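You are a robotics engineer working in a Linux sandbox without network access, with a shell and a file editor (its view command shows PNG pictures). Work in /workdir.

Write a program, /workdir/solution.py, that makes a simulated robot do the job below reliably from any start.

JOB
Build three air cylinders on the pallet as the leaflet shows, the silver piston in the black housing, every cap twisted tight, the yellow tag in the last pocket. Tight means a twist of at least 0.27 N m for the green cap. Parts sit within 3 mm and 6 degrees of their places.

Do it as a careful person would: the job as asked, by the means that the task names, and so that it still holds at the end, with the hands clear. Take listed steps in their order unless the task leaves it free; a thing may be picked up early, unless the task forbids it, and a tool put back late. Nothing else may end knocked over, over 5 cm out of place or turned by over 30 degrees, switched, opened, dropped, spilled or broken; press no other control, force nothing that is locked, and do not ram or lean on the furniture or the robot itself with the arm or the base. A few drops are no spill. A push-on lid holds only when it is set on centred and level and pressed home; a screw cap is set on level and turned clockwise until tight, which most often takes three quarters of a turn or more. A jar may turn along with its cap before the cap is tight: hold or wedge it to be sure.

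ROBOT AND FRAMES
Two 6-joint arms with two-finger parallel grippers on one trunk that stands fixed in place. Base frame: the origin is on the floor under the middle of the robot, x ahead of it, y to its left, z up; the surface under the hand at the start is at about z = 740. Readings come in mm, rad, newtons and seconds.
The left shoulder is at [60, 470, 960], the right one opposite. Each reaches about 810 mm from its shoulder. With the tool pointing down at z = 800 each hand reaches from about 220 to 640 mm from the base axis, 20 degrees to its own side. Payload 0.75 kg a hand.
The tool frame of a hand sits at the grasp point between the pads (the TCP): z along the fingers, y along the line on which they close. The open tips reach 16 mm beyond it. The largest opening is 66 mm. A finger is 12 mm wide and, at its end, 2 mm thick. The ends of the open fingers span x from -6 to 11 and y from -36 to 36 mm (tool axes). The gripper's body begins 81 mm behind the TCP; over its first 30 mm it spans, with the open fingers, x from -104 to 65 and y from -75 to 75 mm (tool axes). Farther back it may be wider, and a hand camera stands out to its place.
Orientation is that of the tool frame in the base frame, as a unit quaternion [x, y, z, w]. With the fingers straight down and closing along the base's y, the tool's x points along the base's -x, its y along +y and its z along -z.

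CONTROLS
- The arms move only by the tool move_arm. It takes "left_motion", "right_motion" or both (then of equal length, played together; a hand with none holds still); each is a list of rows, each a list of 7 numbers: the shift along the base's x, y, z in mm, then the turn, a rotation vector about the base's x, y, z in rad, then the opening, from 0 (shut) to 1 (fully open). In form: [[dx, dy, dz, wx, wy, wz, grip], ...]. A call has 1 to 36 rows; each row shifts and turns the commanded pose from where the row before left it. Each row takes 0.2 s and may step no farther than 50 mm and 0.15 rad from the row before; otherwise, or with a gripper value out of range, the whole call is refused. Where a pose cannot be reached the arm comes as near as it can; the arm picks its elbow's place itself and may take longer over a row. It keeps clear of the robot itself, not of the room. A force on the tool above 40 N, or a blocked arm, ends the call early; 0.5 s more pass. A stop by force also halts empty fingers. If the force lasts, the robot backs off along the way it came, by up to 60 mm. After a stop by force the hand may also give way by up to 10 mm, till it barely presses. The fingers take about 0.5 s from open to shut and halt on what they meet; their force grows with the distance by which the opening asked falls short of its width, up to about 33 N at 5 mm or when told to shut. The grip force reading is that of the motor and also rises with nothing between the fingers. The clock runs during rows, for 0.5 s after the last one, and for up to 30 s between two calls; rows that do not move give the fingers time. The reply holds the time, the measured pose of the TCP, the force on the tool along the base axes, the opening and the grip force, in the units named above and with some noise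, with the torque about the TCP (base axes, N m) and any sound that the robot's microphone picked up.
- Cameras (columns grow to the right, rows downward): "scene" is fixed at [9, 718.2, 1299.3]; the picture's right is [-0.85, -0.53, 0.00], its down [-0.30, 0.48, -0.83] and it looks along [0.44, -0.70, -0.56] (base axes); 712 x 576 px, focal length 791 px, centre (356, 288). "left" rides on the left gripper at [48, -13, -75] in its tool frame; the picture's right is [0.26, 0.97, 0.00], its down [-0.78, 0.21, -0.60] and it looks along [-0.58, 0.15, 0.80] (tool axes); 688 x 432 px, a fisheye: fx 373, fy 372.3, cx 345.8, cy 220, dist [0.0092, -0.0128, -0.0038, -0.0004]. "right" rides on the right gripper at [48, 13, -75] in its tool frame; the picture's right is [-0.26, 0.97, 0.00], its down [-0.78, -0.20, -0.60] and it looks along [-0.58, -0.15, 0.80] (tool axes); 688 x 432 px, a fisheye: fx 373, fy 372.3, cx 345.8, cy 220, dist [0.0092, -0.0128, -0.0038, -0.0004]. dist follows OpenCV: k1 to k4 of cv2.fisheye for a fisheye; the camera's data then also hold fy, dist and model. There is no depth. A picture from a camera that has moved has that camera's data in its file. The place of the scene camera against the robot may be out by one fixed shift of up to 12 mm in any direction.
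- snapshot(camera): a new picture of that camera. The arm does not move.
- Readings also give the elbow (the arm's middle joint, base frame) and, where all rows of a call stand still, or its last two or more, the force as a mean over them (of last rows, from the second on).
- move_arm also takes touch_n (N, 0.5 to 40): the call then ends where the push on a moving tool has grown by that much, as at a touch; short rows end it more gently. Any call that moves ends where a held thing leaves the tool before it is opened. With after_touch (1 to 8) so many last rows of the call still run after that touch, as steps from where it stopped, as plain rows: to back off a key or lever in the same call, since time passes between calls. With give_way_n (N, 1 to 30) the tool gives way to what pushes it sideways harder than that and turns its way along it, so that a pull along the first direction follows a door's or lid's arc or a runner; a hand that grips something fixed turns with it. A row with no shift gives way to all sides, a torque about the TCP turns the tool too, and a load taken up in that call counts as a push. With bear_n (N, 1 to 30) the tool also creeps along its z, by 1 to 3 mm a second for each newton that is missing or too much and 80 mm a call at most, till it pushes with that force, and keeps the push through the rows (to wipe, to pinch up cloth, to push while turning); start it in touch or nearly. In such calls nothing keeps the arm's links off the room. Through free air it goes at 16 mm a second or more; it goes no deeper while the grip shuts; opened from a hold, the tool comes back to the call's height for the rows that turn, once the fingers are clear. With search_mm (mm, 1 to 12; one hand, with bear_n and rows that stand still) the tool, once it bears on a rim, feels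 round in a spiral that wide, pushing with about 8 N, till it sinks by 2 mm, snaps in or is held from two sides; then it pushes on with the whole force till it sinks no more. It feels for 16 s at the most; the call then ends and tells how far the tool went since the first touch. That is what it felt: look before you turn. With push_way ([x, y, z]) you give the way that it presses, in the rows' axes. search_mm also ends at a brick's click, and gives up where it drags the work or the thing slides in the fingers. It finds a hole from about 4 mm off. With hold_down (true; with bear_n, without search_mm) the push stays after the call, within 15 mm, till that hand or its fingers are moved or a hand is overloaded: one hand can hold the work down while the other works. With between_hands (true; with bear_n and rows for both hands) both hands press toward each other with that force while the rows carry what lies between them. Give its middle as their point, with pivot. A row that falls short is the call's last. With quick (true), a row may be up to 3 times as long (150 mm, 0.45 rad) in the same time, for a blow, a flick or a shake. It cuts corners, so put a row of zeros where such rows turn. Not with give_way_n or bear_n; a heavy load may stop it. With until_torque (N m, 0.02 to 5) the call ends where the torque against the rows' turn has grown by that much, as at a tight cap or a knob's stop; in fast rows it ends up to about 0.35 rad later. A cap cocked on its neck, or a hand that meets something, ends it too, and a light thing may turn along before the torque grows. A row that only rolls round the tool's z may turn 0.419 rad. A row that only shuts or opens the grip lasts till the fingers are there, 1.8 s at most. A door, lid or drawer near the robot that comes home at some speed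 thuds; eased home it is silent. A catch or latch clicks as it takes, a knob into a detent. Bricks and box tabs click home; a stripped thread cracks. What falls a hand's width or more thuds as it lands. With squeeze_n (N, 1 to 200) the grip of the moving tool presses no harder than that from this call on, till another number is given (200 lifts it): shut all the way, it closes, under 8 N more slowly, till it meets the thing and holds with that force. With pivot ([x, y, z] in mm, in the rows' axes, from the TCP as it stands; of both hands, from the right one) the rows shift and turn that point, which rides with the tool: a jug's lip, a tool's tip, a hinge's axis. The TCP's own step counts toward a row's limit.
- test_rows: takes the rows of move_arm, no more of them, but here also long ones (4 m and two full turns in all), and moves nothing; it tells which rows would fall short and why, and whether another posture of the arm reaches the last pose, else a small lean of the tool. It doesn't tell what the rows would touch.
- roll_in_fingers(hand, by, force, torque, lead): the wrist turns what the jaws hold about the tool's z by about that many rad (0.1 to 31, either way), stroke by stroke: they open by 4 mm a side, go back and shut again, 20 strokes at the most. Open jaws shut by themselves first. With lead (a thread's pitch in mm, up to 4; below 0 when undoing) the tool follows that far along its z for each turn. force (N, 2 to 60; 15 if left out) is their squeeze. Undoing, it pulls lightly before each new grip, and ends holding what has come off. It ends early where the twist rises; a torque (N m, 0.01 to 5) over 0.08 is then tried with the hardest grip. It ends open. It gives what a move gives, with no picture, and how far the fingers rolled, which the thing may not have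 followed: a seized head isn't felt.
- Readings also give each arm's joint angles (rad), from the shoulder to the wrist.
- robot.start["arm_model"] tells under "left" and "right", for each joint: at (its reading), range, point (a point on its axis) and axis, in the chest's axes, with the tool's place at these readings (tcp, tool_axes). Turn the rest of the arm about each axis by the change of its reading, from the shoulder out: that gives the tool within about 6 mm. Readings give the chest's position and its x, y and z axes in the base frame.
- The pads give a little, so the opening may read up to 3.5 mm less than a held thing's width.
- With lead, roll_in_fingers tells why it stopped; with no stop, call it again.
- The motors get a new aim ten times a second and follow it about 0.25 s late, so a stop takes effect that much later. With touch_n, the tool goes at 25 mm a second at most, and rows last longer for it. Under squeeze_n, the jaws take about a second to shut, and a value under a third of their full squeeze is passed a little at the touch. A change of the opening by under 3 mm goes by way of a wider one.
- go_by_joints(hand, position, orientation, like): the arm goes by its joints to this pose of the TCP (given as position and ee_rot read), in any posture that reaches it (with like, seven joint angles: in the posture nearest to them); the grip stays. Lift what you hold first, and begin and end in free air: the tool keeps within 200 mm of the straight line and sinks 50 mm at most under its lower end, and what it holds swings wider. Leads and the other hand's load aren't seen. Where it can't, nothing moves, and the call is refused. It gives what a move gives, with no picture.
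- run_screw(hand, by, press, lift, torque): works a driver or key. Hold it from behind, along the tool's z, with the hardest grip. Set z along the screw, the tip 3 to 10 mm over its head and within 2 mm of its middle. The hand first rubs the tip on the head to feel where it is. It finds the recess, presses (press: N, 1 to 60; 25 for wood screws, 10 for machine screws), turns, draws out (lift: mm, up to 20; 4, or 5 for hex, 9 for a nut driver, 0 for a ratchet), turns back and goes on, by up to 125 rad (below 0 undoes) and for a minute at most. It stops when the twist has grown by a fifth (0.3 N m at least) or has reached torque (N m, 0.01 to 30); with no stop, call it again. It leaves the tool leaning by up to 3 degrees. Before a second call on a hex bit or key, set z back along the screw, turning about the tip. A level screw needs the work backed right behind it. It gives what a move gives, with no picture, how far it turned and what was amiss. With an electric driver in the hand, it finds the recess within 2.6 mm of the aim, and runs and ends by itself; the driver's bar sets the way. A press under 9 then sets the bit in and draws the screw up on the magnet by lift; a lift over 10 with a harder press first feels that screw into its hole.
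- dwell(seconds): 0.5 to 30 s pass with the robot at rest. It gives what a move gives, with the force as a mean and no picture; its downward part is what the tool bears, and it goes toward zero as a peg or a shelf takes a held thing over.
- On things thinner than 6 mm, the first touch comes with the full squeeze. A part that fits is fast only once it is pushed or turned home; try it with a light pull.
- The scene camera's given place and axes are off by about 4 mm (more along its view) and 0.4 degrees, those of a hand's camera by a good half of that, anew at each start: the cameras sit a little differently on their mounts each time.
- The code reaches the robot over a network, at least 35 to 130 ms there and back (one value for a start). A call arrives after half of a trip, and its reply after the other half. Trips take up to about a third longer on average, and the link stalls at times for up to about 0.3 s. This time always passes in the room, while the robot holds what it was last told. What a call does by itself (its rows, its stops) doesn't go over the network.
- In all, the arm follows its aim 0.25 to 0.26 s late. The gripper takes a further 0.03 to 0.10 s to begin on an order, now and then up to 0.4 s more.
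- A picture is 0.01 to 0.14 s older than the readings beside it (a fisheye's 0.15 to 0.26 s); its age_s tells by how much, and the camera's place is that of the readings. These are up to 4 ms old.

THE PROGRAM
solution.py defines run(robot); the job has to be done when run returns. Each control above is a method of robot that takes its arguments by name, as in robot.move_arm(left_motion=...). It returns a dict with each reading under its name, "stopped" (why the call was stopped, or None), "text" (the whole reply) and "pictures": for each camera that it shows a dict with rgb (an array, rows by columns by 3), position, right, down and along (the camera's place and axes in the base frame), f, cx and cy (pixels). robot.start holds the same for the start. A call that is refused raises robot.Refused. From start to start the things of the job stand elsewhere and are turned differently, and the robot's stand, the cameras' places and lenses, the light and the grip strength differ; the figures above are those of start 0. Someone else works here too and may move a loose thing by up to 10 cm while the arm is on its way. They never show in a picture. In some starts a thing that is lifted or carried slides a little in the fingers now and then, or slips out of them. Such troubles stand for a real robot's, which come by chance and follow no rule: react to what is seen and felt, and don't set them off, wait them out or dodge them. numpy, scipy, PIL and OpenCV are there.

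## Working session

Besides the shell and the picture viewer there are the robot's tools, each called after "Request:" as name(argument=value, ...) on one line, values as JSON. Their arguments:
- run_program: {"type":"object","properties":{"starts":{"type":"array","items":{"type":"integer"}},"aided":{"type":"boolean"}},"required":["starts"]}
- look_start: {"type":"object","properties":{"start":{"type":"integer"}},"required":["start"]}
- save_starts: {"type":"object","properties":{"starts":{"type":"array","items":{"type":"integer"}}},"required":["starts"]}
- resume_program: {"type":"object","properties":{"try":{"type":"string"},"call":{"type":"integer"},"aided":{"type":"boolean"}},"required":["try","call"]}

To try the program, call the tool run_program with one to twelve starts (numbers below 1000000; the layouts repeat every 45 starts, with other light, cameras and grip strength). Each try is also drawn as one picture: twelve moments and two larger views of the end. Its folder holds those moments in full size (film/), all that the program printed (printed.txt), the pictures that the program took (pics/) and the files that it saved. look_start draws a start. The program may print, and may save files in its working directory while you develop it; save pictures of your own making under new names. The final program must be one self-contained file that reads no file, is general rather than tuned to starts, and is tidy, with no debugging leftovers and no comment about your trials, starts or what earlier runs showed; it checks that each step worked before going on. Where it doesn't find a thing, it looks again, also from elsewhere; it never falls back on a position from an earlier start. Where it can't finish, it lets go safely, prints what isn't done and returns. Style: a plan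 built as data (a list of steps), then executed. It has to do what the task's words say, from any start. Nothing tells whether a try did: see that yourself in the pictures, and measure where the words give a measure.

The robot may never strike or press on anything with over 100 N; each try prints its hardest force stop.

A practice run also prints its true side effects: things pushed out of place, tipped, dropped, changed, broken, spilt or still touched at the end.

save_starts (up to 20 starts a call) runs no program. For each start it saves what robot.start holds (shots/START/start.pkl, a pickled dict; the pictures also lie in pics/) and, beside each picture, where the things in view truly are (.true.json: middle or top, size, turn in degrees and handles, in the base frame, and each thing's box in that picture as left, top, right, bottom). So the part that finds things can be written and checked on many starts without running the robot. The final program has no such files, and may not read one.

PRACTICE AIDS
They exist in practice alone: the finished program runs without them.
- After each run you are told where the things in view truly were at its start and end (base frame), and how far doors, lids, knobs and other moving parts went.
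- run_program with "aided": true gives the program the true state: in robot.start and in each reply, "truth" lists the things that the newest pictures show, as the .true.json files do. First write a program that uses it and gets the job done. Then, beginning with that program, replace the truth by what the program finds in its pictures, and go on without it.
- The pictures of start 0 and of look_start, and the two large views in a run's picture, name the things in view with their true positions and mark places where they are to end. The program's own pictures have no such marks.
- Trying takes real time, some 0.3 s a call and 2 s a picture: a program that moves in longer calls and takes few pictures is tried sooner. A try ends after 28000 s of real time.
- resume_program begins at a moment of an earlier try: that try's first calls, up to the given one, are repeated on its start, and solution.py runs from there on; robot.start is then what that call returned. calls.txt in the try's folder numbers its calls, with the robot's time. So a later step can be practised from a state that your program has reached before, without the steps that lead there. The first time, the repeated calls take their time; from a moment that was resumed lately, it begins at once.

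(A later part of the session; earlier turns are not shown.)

Request:
run_program(starts=[26,27,29,31,32,33,35,36,37,38,39,40], aided=true)

```text
start 26: the program ran to its end; ended at 398 s after 229 calls; force stops 0; side effects: none; picture: runs/047_start26/film.png
truly, at the start (base frame, mm): assembly pallet middle [467.0, 70.0, 757.0], turned 81.0 degrees; red housing middle [415.0, 303.0, 752.0], turned -165.0 degrees; black piston middle [386.0, -149.0, 750.0], turned -133.0 degrees; bronze spring middle [532.0, -157.0, 748.0], turned -99.0 degrees; black housing middle [614.0, -3.0, 752.0], turned -142.0 degrees; silver piston middle [367.0, 96.0, 750.0], turned 113.0 degrees; bronze spring middle [374.0, -50.0, 748.0], turned 38.0 degrees; silver housing middle [304.0, 117.0, 752.0], turned -73.0 degrees; black piston middle [487.0, -132.0, 750.0], turned -37.0 degrees; bronze spring middle [578.0, 84.0, 748.0], turned -107.0 degrees; yellow data tag middle [286.0, 215.0, 749.0], turned -63.0 degrees; green cap middle [454.0, 215.0, 765.0], turned -84.0 degrees; green cap middle [526.0, 222.0, 765.0], turned -84.0 degrees; green cap middle [597.0, 229.0, 765.0], turned -84.0 degrees; cap holder middle [526.0, 222.0, 752.0], turned -84.0 degrees; piston holder middle [440.0, -95.0, 750.0], turned -90.0 degrees
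truly, at the end (base frame, mm): assembly pallet middle [467.0, 70.0, 757.0], turned 81.0 degrees; red housing middle [423.0, 17.0, 783.0], turned 134.0 degrees; black piston middle [423.0, 17.0, 784.0], turned 31.0 degrees; bronze spring middle [532.0, -157.0, 748.0], turned -99.0 degrees; black housing middle [442.0, 135.0, 783.0], turned -51.0 degrees; silver piston middle [442.0, 135.0, 784.0], turned 106.0 degrees; bronze spring middle [374.0, -50.0, 748.0], turned 38.0 degrees; silver housing middle [512.0, 123.0, 783.0], turned 48.0 degrees; black piston middle [512.0, 123.0, 784.0], turned 98.0 degrees; bronze spring middle [578.0, 84.0, 748.0], turned -107.0 degrees; yellow data tag middle [286.0, 215.0, 749.0], turned -63.0 degrees; green cap middle [454.0, 215.0, 765.0], turned -84.0 degrees; green cap middle [526.0, 222.0, 765.0], turned -84.0 degrees; green cap middle [597.0, 229.0, 765.0], turned -84.0 degrees; cap holder middle [526.0, 222.0, 752.0], turned -84.0 degrees; piston holder middle [440.0, -95.0, 750.0], turned -90.0 degrees
fit the black housing (back right pocket): no black housing could be taken where one had been seen

start 27: the program ran to its end; ended at 316 s after 192 calls; force stops 0; side effects: none; picture: runs/047_start27/film.png
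truly, at the start (base frame, mm): assembly pallet middle [499.0, 168.0, 757.0], turned -93.0 degrees; red housing middle [404.0, 396.0, 752.0], turned -103.0 degrees; black piston middle [341.0, -16.0, 750.0], turned 10.0 degrees; bronze spring middle [326.0, 22.0, 762.0], turned -4.0 degrees; black housing middle [292.0, 189.0, 752.0], turned -101.0 degrees; silver piston middle [549.0, 3.0, 764.0], turned 82.0 degrees; bronze spring middle [409.0, -39.0, 748.0], turned 27.0 degrees; silver housing middle [378.0, 159.0, 752.0], turned -105.0 degrees; black piston middle [610.0, 187.0, 750.0], turned -16.0 degrees; bronze spring middle [591.0, 43.0, 748.0], turned -112.0 degrees; yellow data tag middle [336.0, 250.0, 749.0], turned 172.0 degrees; green cap middle [414.0, 308.0, 765.0], turned -88.0 degrees; green cap middle [486.0, 311.0, 765.0], turned -88.0 degrees; green cap middle [558.0, 313.0, 765.0], turned -88.0 degrees; piston holder middle [433.0, 16.0, 750.0], turned -93.0 degrees; cap holder middle [486.0, 311.0, 752.0], turned -88.0 degrees
truly, at the end (base frame, mm): assembly pallet middle [499.0, 168.0, 757.0], turned -93.0 degrees; red housing middle [537.0, 226.0, 783.0], turned -103.0 degrees; black piston middle [461.0, 112.0, 784.0], turned 31.0 degrees; bronze spring middle [326.0, 22.0, 762.0], turned -4.0 degrees; black housing middle [530.0, 107.0, 783.0], turned -161.0 degrees; silver piston middle [530.0, 107.0, 784.0], turned 142.0 degrees; bronze spring middle [409.0, -39.0, 748.0], turned 27.0 degrees; silver housing middle [460.0, 112.0, 783.0], turned -90.0 degrees; black piston middle [537.0, 226.0, 784.0], turned -26.0 degrees; bronze spring middle [591.0, 43.0, 748.0], turned -112.0 degrees; yellow data tag middle [336.0, 250.0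, 749.0], turned 172.0 degrees; green cap middle [414.0, 308.0, 765.0], turned -88.0 degrees; green cap middle [486.0, 311.0, 765.0], turned -88.0 degrees; green cap middle [558.0, 313.0, 765.0], turned -88.0 degrees; cap holder middle [486.0, 311.0, 752.0], turned -88.0 degrees; piston holder middle [433.0, 16.0, 750.0], turned -93.0 degrees
fit the black piston (front right pocket): the black piston is no longer under the hand

start 29: the program ran to its end; ended at 309 s after 178 calls; force stops 0; side effects: none; picture: runs/047_start29/film.png
truly, at the start (base frame, mm): assembly pallet middle [480.0, 110.0, 757.0], turned -90.0 degrees; red housing middle [322.0, 96.0, 752.0], turned -27.0 degrees; black piston middle [424.0, -85.0, 750.0], turned -54.0 degrees; bronze spring middle [569.0, -63.0, 762.0], turned -161.0 degrees; black housing middle [593.0, 38.0, 752.0], turned -14.0 degrees; silver piston middle [462.0, -89.0, 750.0], turned 100.0 degrees; bronze spring middle [599.0, -74.0, 748.0], turned 86.0 degrees; silver housing middle [300.0, 199.0, 752.0], turned -81.0 degrees; black piston middle [380.0, 166.0, 750.0], turned 44.0 degrees; bronze spring middle [541.0, -120.0, 747.0], turned 34.0 degrees; yellow data tag middle [589.0, 145.0, 749.0], turned -1.0 degrees; green cap middle [355.0, 305.0, 765.0], turned -94.0 degrees; green cap middle [427.0, 300.0, 765.0], turned -94.0 degrees; green cap middle [499.0, 295.0, 765.0], turned -94.0 degrees; cap holder middle [427.0, 300.0, 752.0], turned -94.0 degrees; white breadboard middle [610.0, -573.0, 746.0], turned -90.0 degrees
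truly, at the end (base frame, mm): assembly pallet middle [481.0, 109.0, 757.0], turned -90.0 degrees; red housing middle [516.0, 168.0, 783.0], turned -27.0 degrees; black piston middle [445.0, 51.0, 784.0], turned -62.0 degrees; bronze spring middle [569.0, -63.0, 762.0], turned -161.0 degrees; black housing middle [517.0, 50.0, 783.0], turned 0.0 degrees; silver piston middle [517.0, 50.0, 784.0], turned 3.0 degrees; bronze spring middle [599.0, -74.0, 748.0], turned 86.0 degrees; silver housing middle [445.0, 50.0, 783.0], turned -6.0 degrees; black piston middle [517.0, 168.0, 784.0], turned 24.0 degrees; bronze spring middle [541.0, -120.0, 747.0], turned 34.0 degrees; yellow data tag middle [589.0, 145.0, 749.0], turned -1.0 degrees; green cap middle [355.0, 305.0, 765.0], turned -94.0 degrees; green cap middle [427.0, 300.0, 765.0], turned -94.0 degrees; green cap middle [499.0, 295.0, 765.0], turned -94.0 degrees; cap holder middle [427.0, 300.0, 752.0], turned -94.0 degrees; white breadboard middle [610.0, -573.0, 746.0], turned -90.0 degrees

start 31: the program ran to its end; ended at 307 s after 190 calls; force stops 0; side effects: none; picture: runs/047_start31/film.png
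truly, at the start (base frame, mm): assembly pallet middle [398.0, 41.0, 757.0], turned 10.0 degrees; red housing middle [540.0, 53.0, 752.0], turned -1.0 degrees; black piston middle [329.0, -190.0, 750.0], turned -118.0 degrees; bronze spring middle [558.0, -101.0, 748.0], turned 122.0 degrees; black housing middle [258.0, -58.0, 752.0], turned -54.0 degrees; silver piston middle [469.0, -100.0, 750.0], turned 11.0 degrees; bronze spring middle [377.0, -197.0, 748.0], turned 151.0 degrees; silver housing middle [255.0, 105.0, 752.0], turned -95.0 degrees; black piston middle [454.0, -166.0, 764.0], turned 63.0 degrees; bronze spring middle [338.0, -108.0, 748.0], turned -82.0 degrees; yellow data tag middle [269.0, 226.0, 749.0], turned -72.0 degrees; green cap middle [365.0, 177.0, 765.0], turned -89.0 degrees; green cap middle [437.0, 179.0, 765.0], turned -89.0 degrees; green cap middle [509.0, 180.0, 765.0], turned -89.0 degrees; piston holder middle [390.0, -145.0, 750.0], turned -90.0 degrees; cap holder middle [437.0, 179.0, 752.0], turned -89.0 degrees
truly, at the end (base frame, mm): assembly pallet middle [398.0, 41.0, 757.0], turned 10.0 degrees; red housing middle [333.0, 66.0, 783.0], turned 30.0 degrees; black piston middle [463.0, 16.0, 784.0], turned 173.0 degrees; bronze spring middle [558.0, -101.0, 748.0], turned 122.0 degrees; black housing middle [450.0, 86.0, 783.0], turned -54.0 degrees; silver piston middle [450.0, 86.0, 784.0], turned -82.0 degrees; bronze spring middle [377.0, -197.0, 748.0], turned 151.0 degrees; silver housing middle [463.0, 16.0, 783.0], turned -5.0 degrees; black piston middle [334.0, 66.0, 784.0], turned 152.0 degrees; bronze spring middle [338.0, -108.0, 748.0], turned -82.0 degrees; yellow data tag middle [269.0, 226.0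, 749.0], turned -72.0 degrees; green cap middle [365.0, 177.0, 765.0], turned -89.0 degrees; green cap middle [437.0, 179.0, 765.0], turned -89.0 degrees; green cap middle [509.0, 180.0, 765.0], turned -89.0 degrees; piston holder middle [390.0, -145.0, 750.0], turned -90.0 degrees; cap holder middle [437.0, 179.0, 752.0], turned -89.0 degrees

start 32: the program ran to its end; ended at 337 s after 194 calls; force stops 0; side effects: none; picture: runs/047_start32/film.png
truly, at the start (base frame, mm): assembly pallet middle [423.0, 2.0, 757.0], turned -92.0 degrees; red housing middle [262.0, -195.0, 752.0], turned 80.0 degrees; black piston middle [522.0, -202.0, 750.0], turned 174.0 degrees; bronze spring middle [413.0, -164.0, 748.0], turned -12.0 degrees; black housing middle [247.0, 18.0, 752.0], turned -93.0 degrees; silver piston middle [328.0, -17.0, 750.0], turned 109.0 degrees; bronze spring middle [568.0, -152.0, 748.0], turned -102.0 degrees; silver housing middle [544.0, 15.0, 752.0], turned -47.0 degrees; black piston middle [399.0, -215.0, 750.0], turned -115.0 degrees; bronze spring middle [349.0, -145.0, 762.0], turned 63.0 degrees; yellow data tag middle [282.0, 84.0, 749.0], turned 9.0 degrees; green cap middle [322.0, 195.0, 765.0], turned -94.0 degrees; green cap middle [393.0, 189.0, 765.0], turned -94.0 degrees; green cap middle [465.0, 184.0, 765.0], turned -94.0 degrees; piston holder middle [391.0, -130.0, 750.0], turned -90.0 degrees; cap holder middle [393.0, 189.0, 752.0], turned -94.0 degrees
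truly, at the end (base frame, mm): assembly pallet middle [423.0, 2.0, 757.0], turned -92.0 degrees; red housing middle [460.0, 60.0, 783.0], turned 15.0 degrees; black piston middle [460.0, 59.0, 784.0], turned 102.0 degrees; bronze spring middle [413.0, -164.0, 748.0], turned -12.0 degrees; black housing middle [456.0, -58.0, 783.0], turned 73.0 degrees; silver piston middle [456.0, -58.0, 784.0], turned 126.0 degrees; bronze spring middle [568.0, -152.0, 748.0], turned -102.0 degrees; silver housing middle [385.0, -56.0, 783.0], turned -2.0 degrees; black piston middle [384.0, -56.0, 784.0], turned -103.0 degrees; bronze spring middle [349.0, -145.0, 762.0], turned 63.0 degrees; yellow data tag middle [282.0, 84.0, 749.0], turned 9.0 degrees; green cap middle [322.0, 195.0, 765.0], turned -94.0 degrees; green cap middle [393.0, 189.0, 765.0], turned -94.0 degrees; green cap middle [465.0, 184.0, 765.0], turned -94.0 degrees; cap holder middle [393.0, 189.0, 752.0], turned -94.0 degrees; piston holder middle [391.0, -130.0, 750.0], turned -90.0 degrees
fit the red housing (back left pocket): no red housing could be taken where one had been seen

start 33: the program ran to its end; ended at 294 s after 170 calls; force stops 0; side effects: none; picture: runs/047_start33/film.png
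truly, at the start (base frame, mm): assembly pallet middle [409.0, -13.0, 757.0], turned -92.0 degrees; red housing middle [305.0, 10.0, 752.0], turned -90.0 degrees; black piston middle [551.0, -21.0, 750.0], turned -55.0 degrees; bronze spring middle [518.0, -79.0, 748.0], turned -21.0 degrees; black housing middle [237.0, -31.0, 752.0], turned -71.0 degrees; silver piston middle [314.0, -44.0, 750.0], turned -22.0 degrees; bronze spring middle [520.0, 23.0, 748.0], turned -172.0 degrees; silver housing middle [239.0, 63.0, 752.0], turned 26.0 degrees; black piston middle [288.0, -210.0, 750.0], turned -95.0 degrees; bronze spring middle [543.0, 149.0, 748.0], turned 45.0 degrees; yellow data tag middle [269.0, 183.0, 749.0], turned -93.0 degrees; green cap middle [340.0, 175.0, 765.0], turned -75.0 degrees; green cap middle [409.0, 194.0, 765.0], turned -75.0 degrees; green cap middle [479.0, 213.0, 765.0], turned -75.0 degrees; cap holder middle [409.0, 194.0, 752.0], turned -75.0 degrees; piston holder middle [390.0, -145.0, 750.0], turned -90.0 degrees
truly, at the end (base frame, mm): assembly pallet middle [409.0, -13.0, 757.0], turned -92.0 degrees; red housing middle [446.0, 45.0, 783.0], turned -75.0 degrees; black piston middle [372.0, -72.0, 784.0], turned -17.0 degrees; bronze spring middle [518.0, -79.0, 748.0], turned -21.0 degrees; black housing middle [442.0, -74.0, 783.0], turned 50.0 degrees; silver piston middle [442.0, -74.0, 784.0], turned 55.0 degrees; bronze spring middle [520.0, 23.0, 748.0], turned -172.0 degrees; silver housing middle [372.0, -71.0, 783.0], turned 129.0 degrees; black piston middle [446.0, 44.0, 784.0], turned 37.0 degrees; bronze spring middle [543.0, 149.0, 748.0], turned 45.0 degrees; yellow data tag middle [269.0, 183.0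, 749.0], turned -93.0 degrees; green cap middle [340.0, 175.0, 765.0], turned -75.0 degrees; green cap middle [409.0, 194.0, 765.0], turned -75.0 degrees; green cap middle [479.0, 213.0, 765.0], turned -75.0 degrees; cap holder middle [409.0, 194.0, 752.0], turned -75.0 degrees; red t-shirt middle [483.0, 368.0, 764.0]

start 35: the program ran to its end; ended at 280 s after 171 calls; force stops 0; side effects: none; picture: runs/047_start35/film.png
truly, at the start (base frame, mm): assembly pallet middle [453.0, 101.0, 757.0], turned 164.0 degrees; red housing middle [303.0, 105.0, 752.0], turned -93.0 degrees; black piston middle [321.0, 30.0, 750.0], turned -162.0 degrees; bronze spring middle [405.0, -79.0, 748.0], turned -139.0 degrees; black housing middle [252.0, 43.0, 752.0], turned -98.0 degrees; silver piston middle [391.0, 214.0, 750.0], turned 161.0 degrees; bronze spring middle [372.0, 9.0, 747.0], turned 173.0 degrees; silver housing middle [243.0, 131.0, 752.0], turned -100.0 degrees; black piston middle [302.0, -21.0, 764.0], turned -6.0 degrees; bronze spring middle [458.0, -97.0, 748.0], turned 18.0 degrees; yellow data tag middle [297.0, 278.0, 749.0], turned -97.0 degrees; green cap middle [394.0, 286.0, 765.0], turned -95.0 degrees; green cap middle [465.0, 280.0, 765.0], turned -95.0 degrees; green cap middle [537.0, 274.0, 765.0], turned -95.0 degrees; cap holder middle [465.0, 280.0, 752.0], turned -95.0 degrees; piston holder middle [390.0, -45.0, 750.0], turned -90.0 degrees
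truly, at the end (base frame, mm): assembly pallet middle [453.0, 101.0, 757.0], turned 164.0 degrees; red housing middle [500.0, 52.0, 783.0], turned 101.0 degrees; black piston middle [501.0, 53.0, 784.0], turned -88.0 degrees; bronze spring middle [405.0, -79.0, 748.0], turned -139.0 degrees; black housing middle [387.0, 84.0, 783.0], turned -83.0 degrees; silver piston middle [387.0, 83.0, 784.0], turned 139.0 degrees; bronze spring middle [372.0, 9.0, 747.0], turned 173.0 degrees; silver housing middle [405.0, 152.0, 783.0], turned -101.0 degrees; black piston middle [405.0, 152.0, 784.0], turned 3.0 degrees; bronze spring middle [458.0, -97.0, 748.0], turned 18.0 degrees; yellow data tag middle [297.0, 278.0, 749.0], turned -97.0 degrees; green cap middle [394.0, 286.0, 765.0], turned -95.0 degrees; green cap middle [465.0, 280.0, 765.0], turned -95.0 degrees; green cap middle [537.0, 274.0, 765.0], turned -95.0 degrees; cap holder middle [465.0, 280.0, 752.0], turned -95.0 degrees; piston holder middle [390.0, -45.0, 750.0], turned -90.0 degrees

start 36: the program ran to its end; ended at 303 s after 174 calls; force stops 0; side effects: none; picture: runs/047_start36/film.png
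truly, at the start (base frame, mm): assembly pallet middle [393.0, 53.0, 757.0], turned -92.0 degrees; red housing middle [223.0, 67.0, 752.0], turned -96.0 degrees; black piston middle [268.0, 12.0, 750.0], turned -78.0 degrees; bronze spring middle [520.0, 40.0, 748.0], turned -28.0 degrees; black housing middle [215.0, -17.0, 752.0], turned -79.0 degrees; silver piston middle [372.0, -58.0, 750.0], turned -10.0 degrees; bronze spring middle [433.0, -154.0, 748.0], turned -168.0 degrees; silver housing middle [353.0, 271.0, 752.0], turned -75.0 degrees; black piston middle [515.0, -118.0, 764.0], turned -155.0 degrees; bronze spring middle [524.0, 133.0, 748.0], turned -101.0 degrees; yellow data tag middle [249.0, 203.0, 749.0], turned -97.0 degrees; green cap middle [355.0, 201.0, 765.0], turned -94.0 degrees; green cap middle [427.0, 195.0, 765.0], turned -94.0 degrees; green cap middle [498.0, 190.0, 765.0], turned -94.0 degrees; cap holder middle [427.0, 195.0, 752.0], turned -94.0 degrees; piston holder middle [367.0, -92.0, 750.0], turned -93.0 degrees
truly, at the end (base frame, mm): assembly pallet middle [393.0, 53.0, 757.0], turned -92.0 degrees; red housing middle [429.0, 112.0, 783.0], turned -95.0 degrees; black piston middle [430.0, 112.0, 784.0], turned -62.0 degrees; bronze spring middle [520.0, 40.0, 748.0], turned -28.0 degrees; black housing middle [426.0, -8.0, 783.0], turned 101.0 degrees; silver piston middle [426.0, -8.0, 784.0], turned -56.0 degrees; bronze spring middle [433.0, -154.0, 748.0], turned -168.0 degrees; silver housing middle [357.0, -5.0, 783.0], turned 118.0 degrees; black piston middle [357.0, -5.0, 784.0], turned -135.0 degrees; bronze spring middle [524.0, 133.0, 748.0], turned -101.0 degrees; yellow data tag middle [249.0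, 203.0, 749.0], turned -97.0 degrees; green cap middle [355.0, 201.0, 765.0], turned -94.0 degrees; green cap middle [427.0, 195.0, 765.0], turned -94.0 degrees; green cap middle [498.0, 190.0, 765.0], turned -94.0 degrees; cap holder middle [427.0, 195.0, 752.0], turned -94.0 degrees; piston holder middle [367.0, -92.0, 750.0], turned -93.0 degrees

start 37: the program ran to its end; ended at 311 s after 184 calls; force stops 0; side effects: none; picture: runs/047_start37/film.png
truly, at the start (base frame, mm): assembly pallet middle [438.0, 17.0, 757.0], turned -88.0 degrees; red housing middle [246.0, -57.0, 752.0], turned -150.0 degrees; black piston middle [337.0, -32.0, 750.0], turned -134.0 degrees; bronze spring middle [552.0, -7.0, 748.0], turned 117.0 degrees; black housing middle [551.0, -77.0, 752.0], turned -39.0 degrees; silver piston middle [448.0, -103.0, 750.0], turned -34.0 degrees; bronze spring middle [427.0, -163.0, 762.0], turned -162.0 degrees; silver housing middle [289.0, 78.0, 752.0], turned 128.0 degrees; black piston middle [518.0, -150.0, 764.0], turned 146.0 degrees; bronze spring middle [563.0, -186.0, 748.0], turned -2.0 degrees; yellow data tag middle [267.0, 199.0, 749.0], turned -80.0 degrees; green cap middle [396.0, 166.0, 765.0], turned -88.0 degrees; green cap middle [468.0, 168.0, 765.0], turned -88.0 degrees; green cap middle [540.0, 170.0, 765.0], turned -88.0 degrees; cap holder middle [468.0, 168.0, 752.0], turned -88.0 degrees; piston holder middle [374.0, -162.0, 750.0], turned -84.0 degrees
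truly, at the end (base frame, mm): assembly pallet middle [438.0, 17.0, 757.0], turned -88.0 degrees; red housing middle [471.0, 77.0, 783.0], turned -121.0 degrees; black piston middle [471.0, 76.0, 784.0], turned -123.0 degrees; bronze spring middle [552.0, -7.0, 748.0], turned 117.0 degrees; black housing middle [475.0, -42.0, 783.0], turned -39.0 degrees; silver piston middle [475.0, -42.0, 784.0], turned 7.0 degrees; bronze spring middle [427.0, -163.0, 762.0], turned -162.0 degrees; silver housing middle [406.0, -44.0, 783.0], turned -156.0 degrees; black piston middle [405.0, -43.0, 784.0], turned 146.0 degrees; bronze spring middle [563.0, -186.0, 748.0], turned -2.0 degrees; yellow data tag middle [267.0, 199.0, 749.0], turned -80.0 degrees; green cap middle [396.0, 166.0, 765.0], turned -88.0 degrees; green cap middle [468.0, 168.0, 765.0], turned -88.0 degrees; green cap middle [540.0, 170.0, 765.0], turned -88.0 degrees; cap holder middle [468.0, 168.0, 752.0], turned -88.0 degrees; red t-shirt middle [483.0, 368.0, 764.0]

start 38: the program ran to its end; ended at 390 s after 223 calls; force stops 0; side effects: none; picture: runs/047_start38/film.png
truly, at the start (base frame, mm): assembly pallet middle [503.0, 33.0, 757.0], turned 179.0 degrees; red housing middle [593.0, -76.0, 752.0], turned 97.0 degrees; black piston middle [502.0, -208.0, 747.0], turned -173.0 degrees; bronze spring middle [375.0, -213.0, 748.0], turned 173.0 degrees; black housing middle [353.0, -35.0, 752.0], turned 172.0 degrees; silver piston middle [458.0, -203.0, 750.0], turned -117.0 degrees; bronze spring middle [351.0, -149.0, 762.0], turned 65.0 degrees; silver housing middle [337.0, 51.0, 752.0], turned -166.0 degrees; black piston middle [417.0, -128.0, 764.0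], turned 160.0 degrees; bronze spring middle [570.0, -191.0, 748.0], turned 47.0 degrees; yellow data tag middle [311.0, 137.0, 749.0], turned -53.0 degrees; green cap middle [401.0, 169.0, 765.0], turned -81.0 degrees; green cap middle [472.0, 180.0, 765.0], turned -81.0 degrees; green cap middle [543.0, 191.0, 765.0], turned -81.0 degrees; cap holder middle [472.0, 180.0, 752.0], turned -81.0 degrees; piston holder middle [440.0, -145.0, 750.0], turned -90.0 degrees
truly, at the end (base frame, mm): assembly pallet middle [503.0, 33.0, 757.0], turned 179.0 degrees; red housing middle [562.0, -3.0, 783.0], turned 111.0 degrees; black piston middle [442.0, 69.0, 784.0], turned 9.0 degrees; bronze spring middle [375.0, -213.0, 748.0], turned 173.0 degrees; black housing middle [443.0, -1.0, 783.0], turned 142.0 degrees; silver piston middle [442.0, -2.0, 784.0], turned 128.0 degrees; bronze spring middle [351.0, -149.0, 762.0], turned 65.0 degrees; silver housing middle [443.0, 69.0, 783.0], turned -166.0 degrees; black piston middle [563.0, -3.0, 784.0], turned 20.0 degrees; bronze spring middle [570.0, -191.0, 748.0], turned 47.0 degrees; yellow data tag middle [311.0, 137.0, 749.0], turned -53.0 degrees; green cap middle [401.0, 169.0, 765.0], turned -81.0 degrees; green cap middle [472.0, 180.0, 765.0], turned -81.0 degrees; green cap middle [543.0, 191.0, 765.0], turned -81.0 degrees; cap holder middle [472.0, 180.0, 752.0], turned -81.0 degrees; piston holder middle [440.0, -145.0, 750.0], turned -90.0 degrees

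start 39: the program ran to its end; ended at 372 s after 205 calls; force stops 0; side effects: none; picture: runs/047_start39/film.png
truly, at the start (base frame, mm): assembly pallet middle [433.0, 33.0, 757.0], turned -88.0 degrees; red housing middle [304.0, -64.0, 752.0], turned 23.0 degrees; black piston middle [362.0, -108.0, 750.0], turned 57.0 degrees; bronze spring middle [567.0, 76.0, 748.0], turned 114.0 degrees; black housing middle [558.0, -43.0, 752.0], turned 174.0 degrees; silver piston middle [506.0, -103.0, 750.0], turned -106.0 degrees; bronze spring middle [392.0, -215.0, 748.0], turned -110.0 degrees; silver housing middle [238.0, 12.0, 752.0], turned -56.0 degrees; black piston middle [550.0, 21.0, 750.0], turned 23.0 degrees; bronze spring middle [343.0, 90.0, 748.0], turned -86.0 degrees; yellow data tag middle [248.0, 131.0, 749.0], turned -103.0 degrees; green cap middle [340.0, 190.0, 765.0], turned -96.0 degrees; green cap middle [412.0, 183.0, 765.0], turned -96.0 degrees; green cap middle [483.0, 176.0, 765.0], turned -96.0 degrees; piston holder middle [390.0, -145.0, 750.0], turned -90.0 degrees; cap holder middle [412.0, 183.0, 752.0], turned -96.0 degrees
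truly, at the end (base frame, mm): assembly pallet middle [433.0, 33.0, 757.0], turned -88.0 degrees; red housing middle [465.0, 94.0, 783.0], turned 24.0 degrees; black piston middle [400.0, -28.0, 784.0], turned 159.0 degrees; bronze spring middle [567.0, 76.0, 748.0], turned 114.0 degrees; black housing middle [471.0, -26.0, 783.0], turned -156.0 degrees; silver piston middle [471.0, -26.0, 784.0], turned -106.0 degrees; bronze spring middle [392.0, -215.0, 748.0], turned -110.0 degrees; silver housing middle [401.0, -28.0, 783.0], turned -55.0 degrees; black piston middle [465.0, 94.0, 784.0], turned -33.0 degrees; bronze spring middle [343.0, 90.0, 748.0], turned -86.0 degrees; yellow data tag middle [248.0, 131.0, 749.0], turned -103.0 degrees; green cap middle [340.0, 190.0, 765.0], turned -96.0 degrees; green cap middle [412.0, 183.0, 765.0], turned -96.0 degrees; green cap middle [483.0, 176.0, 765.0], turned -96.0 degrees; piston holder middle [390.0, -145.0, 750.0], turned -90.0 degrees; cap holder middle [412.0, 183.0, 752.0], turned -96.0 degrees
fit the black piston (back left pocket): the black piston is no longer under the hand
fit the black piston (front right pocket): no black piston could be taken where one had been seen

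start 40: the program ran to its end; ended at 319 s after 189 calls; force stops 0; side effects: none; picture: runs/047_start40/film.png
truly, at the start (base frame, mm): assembly pallet middle [451.0, 43.0, 757.0], turned -89.0 degrees; red housing middle [336.0, 89.0, 752.0], turned -177.0 degrees; black piston middle [552.0, -139.0, 750.0], turned -94.0 degrees; bronze spring middle [474.0, -128.0, 748.0], turned -113.0 degrees; black housing middle [328.0, 7.0, 752.0], turned 124.0 degrees; silver piston middle [564.0, -20.0, 750.0], turned 138.0 degrees; bronze spring middle [573.0, 145.0, 748.0], turned -43.0 degrees; silver housing middle [238.0, 152.0, 752.0], turned -64.0 degrees; black piston middle [569.0, 53.0, 750.0], turned -117.0 degrees; bronze spring middle [464.0, -162.0, 748.0], turned 21.0 degrees; yellow data tag middle [254.0, 247.0, 749.0], turned -107.0 degrees; green cap middle [347.0, 234.0, 765.0], turned -105.0 degrees; green cap middle [417.0, 215.0, 765.0], turned -105.0 degrees; green cap middle [486.0, 196.0, 765.0], turned -105.0 degrees; cap holder middle [417.0, 215.0, 752.0], turned -105.0 degrees; red t-shirt middle [483.0, 418.0, 764.0]
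truly, at the end (base frame, mm): assembly pallet middle [451.0, 43.0, 757.0], turned -89.0 degrees; red housing middle [486.0, 103.0, 783.0], turned 34.0 degrees; black piston middle [418.0, -17.0, 784.0], turned -96.0 degrees; bronze spring middle [474.0, -128.0, 748.0], turned -113.0 degrees; black housing middle [487.0, -15.0, 783.0], turned 154.0 degrees; silver piston middle [488.0, -15.0, 784.0], turned 164.0 degrees; bronze spring middle [573.0, 145.0, 748.0], turned -43.0 degrees; silver housing middle [418.0, -16.0, 783.0], turned 116.0 degrees; black piston middle [486.0, 103.0, 784.0], turned 172.0 degrees; bronze spring middle [464.0, -162.0, 748.0], turned 21.0 degrees; yellow data tag middle [254.0, 247.0, 749.0], turned -107.0 degrees; green cap middle [347.0, 234.0, 765.0], turned -105.0 degrees; green cap middle [417.0, 215.0, 765.0], turned -105.0 degrees; green cap middle [486.0, 196.0, 765.0], turned -105.0 degrees; cap holder middle [417.0, 215.0, 752.0], turned -105.0 degrees; red t-shirt middle [483.0, 418.0, 764.0]
```

```bash
cd /workdir && grep -E "OFFSET|RESULT False|nudged" runs/047_*/log.txt | head -60; cat build.sh; echo '["r48",[{}]]' > variants.json; ./build.sh final; grep -nE "dev\.|DBG|\.rgb" solution.py | head; awk 'length>120' solution.py | wc -l; python -c "import solution; print('ok')"; wc -l solution.py; diff final_v1.py solution.py
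```

```text
runs/047_start26/log.txt:OFFSET black piston back left 2.0 6
runs/047_start26/log.txt:OFFSET silver piston back right 2.0 103
runs/047_start26/log.txt:OFFSET black piston front right 3.0 307
runs/047_start27/log.txt:OFFSET black piston back left 2.0 302
runs/047_start27/log.txt:OFFSET silver piston back right 4.0 337
runs/047_start27/log.txt:RESULT False black housing [530, 107, 783] y-161.0 t0 | silver piston [535, 105, 804] y126.0 t0
runs/047_start27/log.txt:156  nudged [0.83 0.15 0.96] 7.4 left [ 90. -20.]
runs/047_start27/log.txt:OFFSET black piston front right 2.0 198
runs/047_start29/log.txt:OFFSET black piston back left 2.0 106
runs/047_start29/log.txt:OFFSET silver piston back right 3.0 78
runs/047_start29/log.txt:OFFSET black piston front right 4.0 210
runs/047_start31/log.txt:OFFSET black piston back left 2.0 301
runs/047_start31/log.txt:OFFSET silver piston back right 2.0 288
runs/047_start31/log.txt:OFFSET black piston front right 4.0 169
runs/047_start32/log.txt:OFFSET black piston back left 3.0 115
runs/047_start32/log.txt:OFFSET silver piston back right 4.0 322
runs/047_start32/log.txt:OFFSET black piston front right 3.0 28
runs/047_start33/log.txt:OFFSET black piston back left 2.0 107
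runs/047_start33/log.txt:OFFSET silver piston back right 2.0 347
runs/047_start33/log.txt:OFFSET black piston front right 3.0 173
runs/047_start35/log.txt:OFFSET black piston back left 4.0 205
runs/047_start35/log.txt:OFFSET silver piston back right 3.0 245
runs/047_start35/log.txt:OFFSET black piston front right 3.0 223
runs/047_start36/log.txt:OFFSET black piston back left 2.0 167
runs/047_start36/log.txt:OFFSET silver piston back right 4.0 326
runs/047_start36/log.txt:OFFSET black piston front right 4.0 267
runs/047_start37/log.txt:OFFSET black piston back left 3.0 305
runs/047_start37/log.txt:OFFSET silver piston back right 3.0 209
runs/047_start37/log.txt:OFFSET black piston front right 3.0 136
runs/047_start38/log.txt:OFFSET black piston back left 4.0 333
runs/047_start38/log.txt:RESULT False red housing [562, -3, 783] y111.0 t0 | black piston [568, -5, 804] y55.0 t0
runs/047_start38/log.txt:149  nudged [ 1.14 -0.12  2.08] 7.8 left [-60.  40.]
runs/047_start38/log.txt:OFFSET silver piston back right 3.0 349
runs/047_start38/log.txt:OFFSET black piston front right 2.0 23
runs/047_start39/log.txt:OFFSET black piston back left 4.0 20
runs/047_start39/log.txt:OFFSET silver piston back right 3.0 85
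runs/047_start39/log.txt:OFFSET black piston front right 2.0 86
runs/047_start40/log.txt:OFFSET black piston back left 4.0 172
runs/047_start40/log.txt:OFFSET silver piston back right 3.0 38
runs/047_start40/log.txt:OFFSET black piston front right 3.0 183
#!/bin/bash
# usage: build.sh [extra.py] -> development solution.py = src + extra ; build.sh final -> clean solution.py
cd /workdir
(echo "import sys; sys.path.insert(0,'/workdir'); import dev"; cat src/*.py) > lib.py
if [ "$1" = final ]; then cat src/*.py | grep -v '#DBG' > solution.py; else cat lib.py $1 > solution.py; fi
0
ok
2392 solution.py
808c808
< CYLINDER_HEIGHT, THIRD = 28.8, 120 * DEG
---
> TUBE_RADIUS, CYLINDER_HEIGHT, THIRD = 12.35, 28.8, 120 * DEG
821c821
<     edges = [circle(16.9, HOUSING_HEIGHT, shine), circle(12.35, TUBE_HEIGHT, -shine, count=36),
---
>     edges = [circle(16.9, HOUSING_HEIGHT, shine), circle(TUBE_RADIUS, TUBE_HEIGHT, -shine, count=36),
1054,1058c1054,1060
< def bronze_outside_bore(view, frame):
<     """Whether a spring shows over the tube of the housing in this frame, as one that is not down does."""
<     tube = np.concatenate([ring(radius, TUBE_HEIGHT, 60) for radius in (11.5, 12.5, 13.5)])
<     pixels = view.project(carry(frame, tube))
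<     return np.sum(BRONZED.covers(sample(view.colour, pixels)) & view.shows(pixels)) > 8
---
> def covers_tube(view, kind, frame):
>     """Whether the piston or spring shows over the tube of the housing in this frame, as one that is not down does."""
>     radii = (11.5, 12.5, 13.5) if kind is SPRING else [(kind.radius + 1 + TUBE_RADIUS) / 2]
>     pixels = view.project(carry(frame, np.concatenate([ring(radius, TUBE_HEIGHT, 60) for radius in radii])))
>     colours = sample(view.colour, pixels)
>     stands_out = norm(np.log((colours + 0.02) / (np.median(colours, 0) + 0.02))) > 0.8
>     return np.mean(kind.colour.covers(colours) & view.shows(pixels) & (stands_out | (kind is SPRING))) > 0.045
1420c1422
<                 and coloured > 0.7 and not (kind is SPRING and bronze_outside_bore(view, fit.frame)))
---
>                 and coloured > 0.7 and not (kind.drop and covers_tube(view, kind, fit.frame)))
2134c2136
<         """The frame of a cylinder whose cap is where the hand sees the cap."""
---
>         """The frame of a cylinder whose cap is where the hand sees the cap. Notes it if the cylinder has slid down."""
2136,2137c2138,2140
<         fit = locate_capped(view, self.hold.frame, 8)
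<         if fit.share < 0.4:
---
>         fits = [locate_capped(view, shifted(self.hold.frame, -slide * UP), 8) for slide in (0, 6, 12)]
>         fit = max(fits, key=lambda fit: fit.share + 0.05 * (fit is fits[0]))
>         if fit.share < 0.5:
2138a2142,2143
>         if fit.frame[2, 3] < self.hold.frame[2, 3] - 3:
>             self.hold.held = inverse(self.helper.tool) @ shifted(fit.frame, -self.proud / 2 * UP)
2152c2157
<         for _ in range(4):
---
>         for _ in range(6):
```

```bash
cd /workdir && cp solution.py final_v2.py && rm -rf src_bak47 && cp -r src src_bak47 && df -h /workdir | tail -1
```

```text
/dev/vda        252G  6.6G   75G   9% /
```

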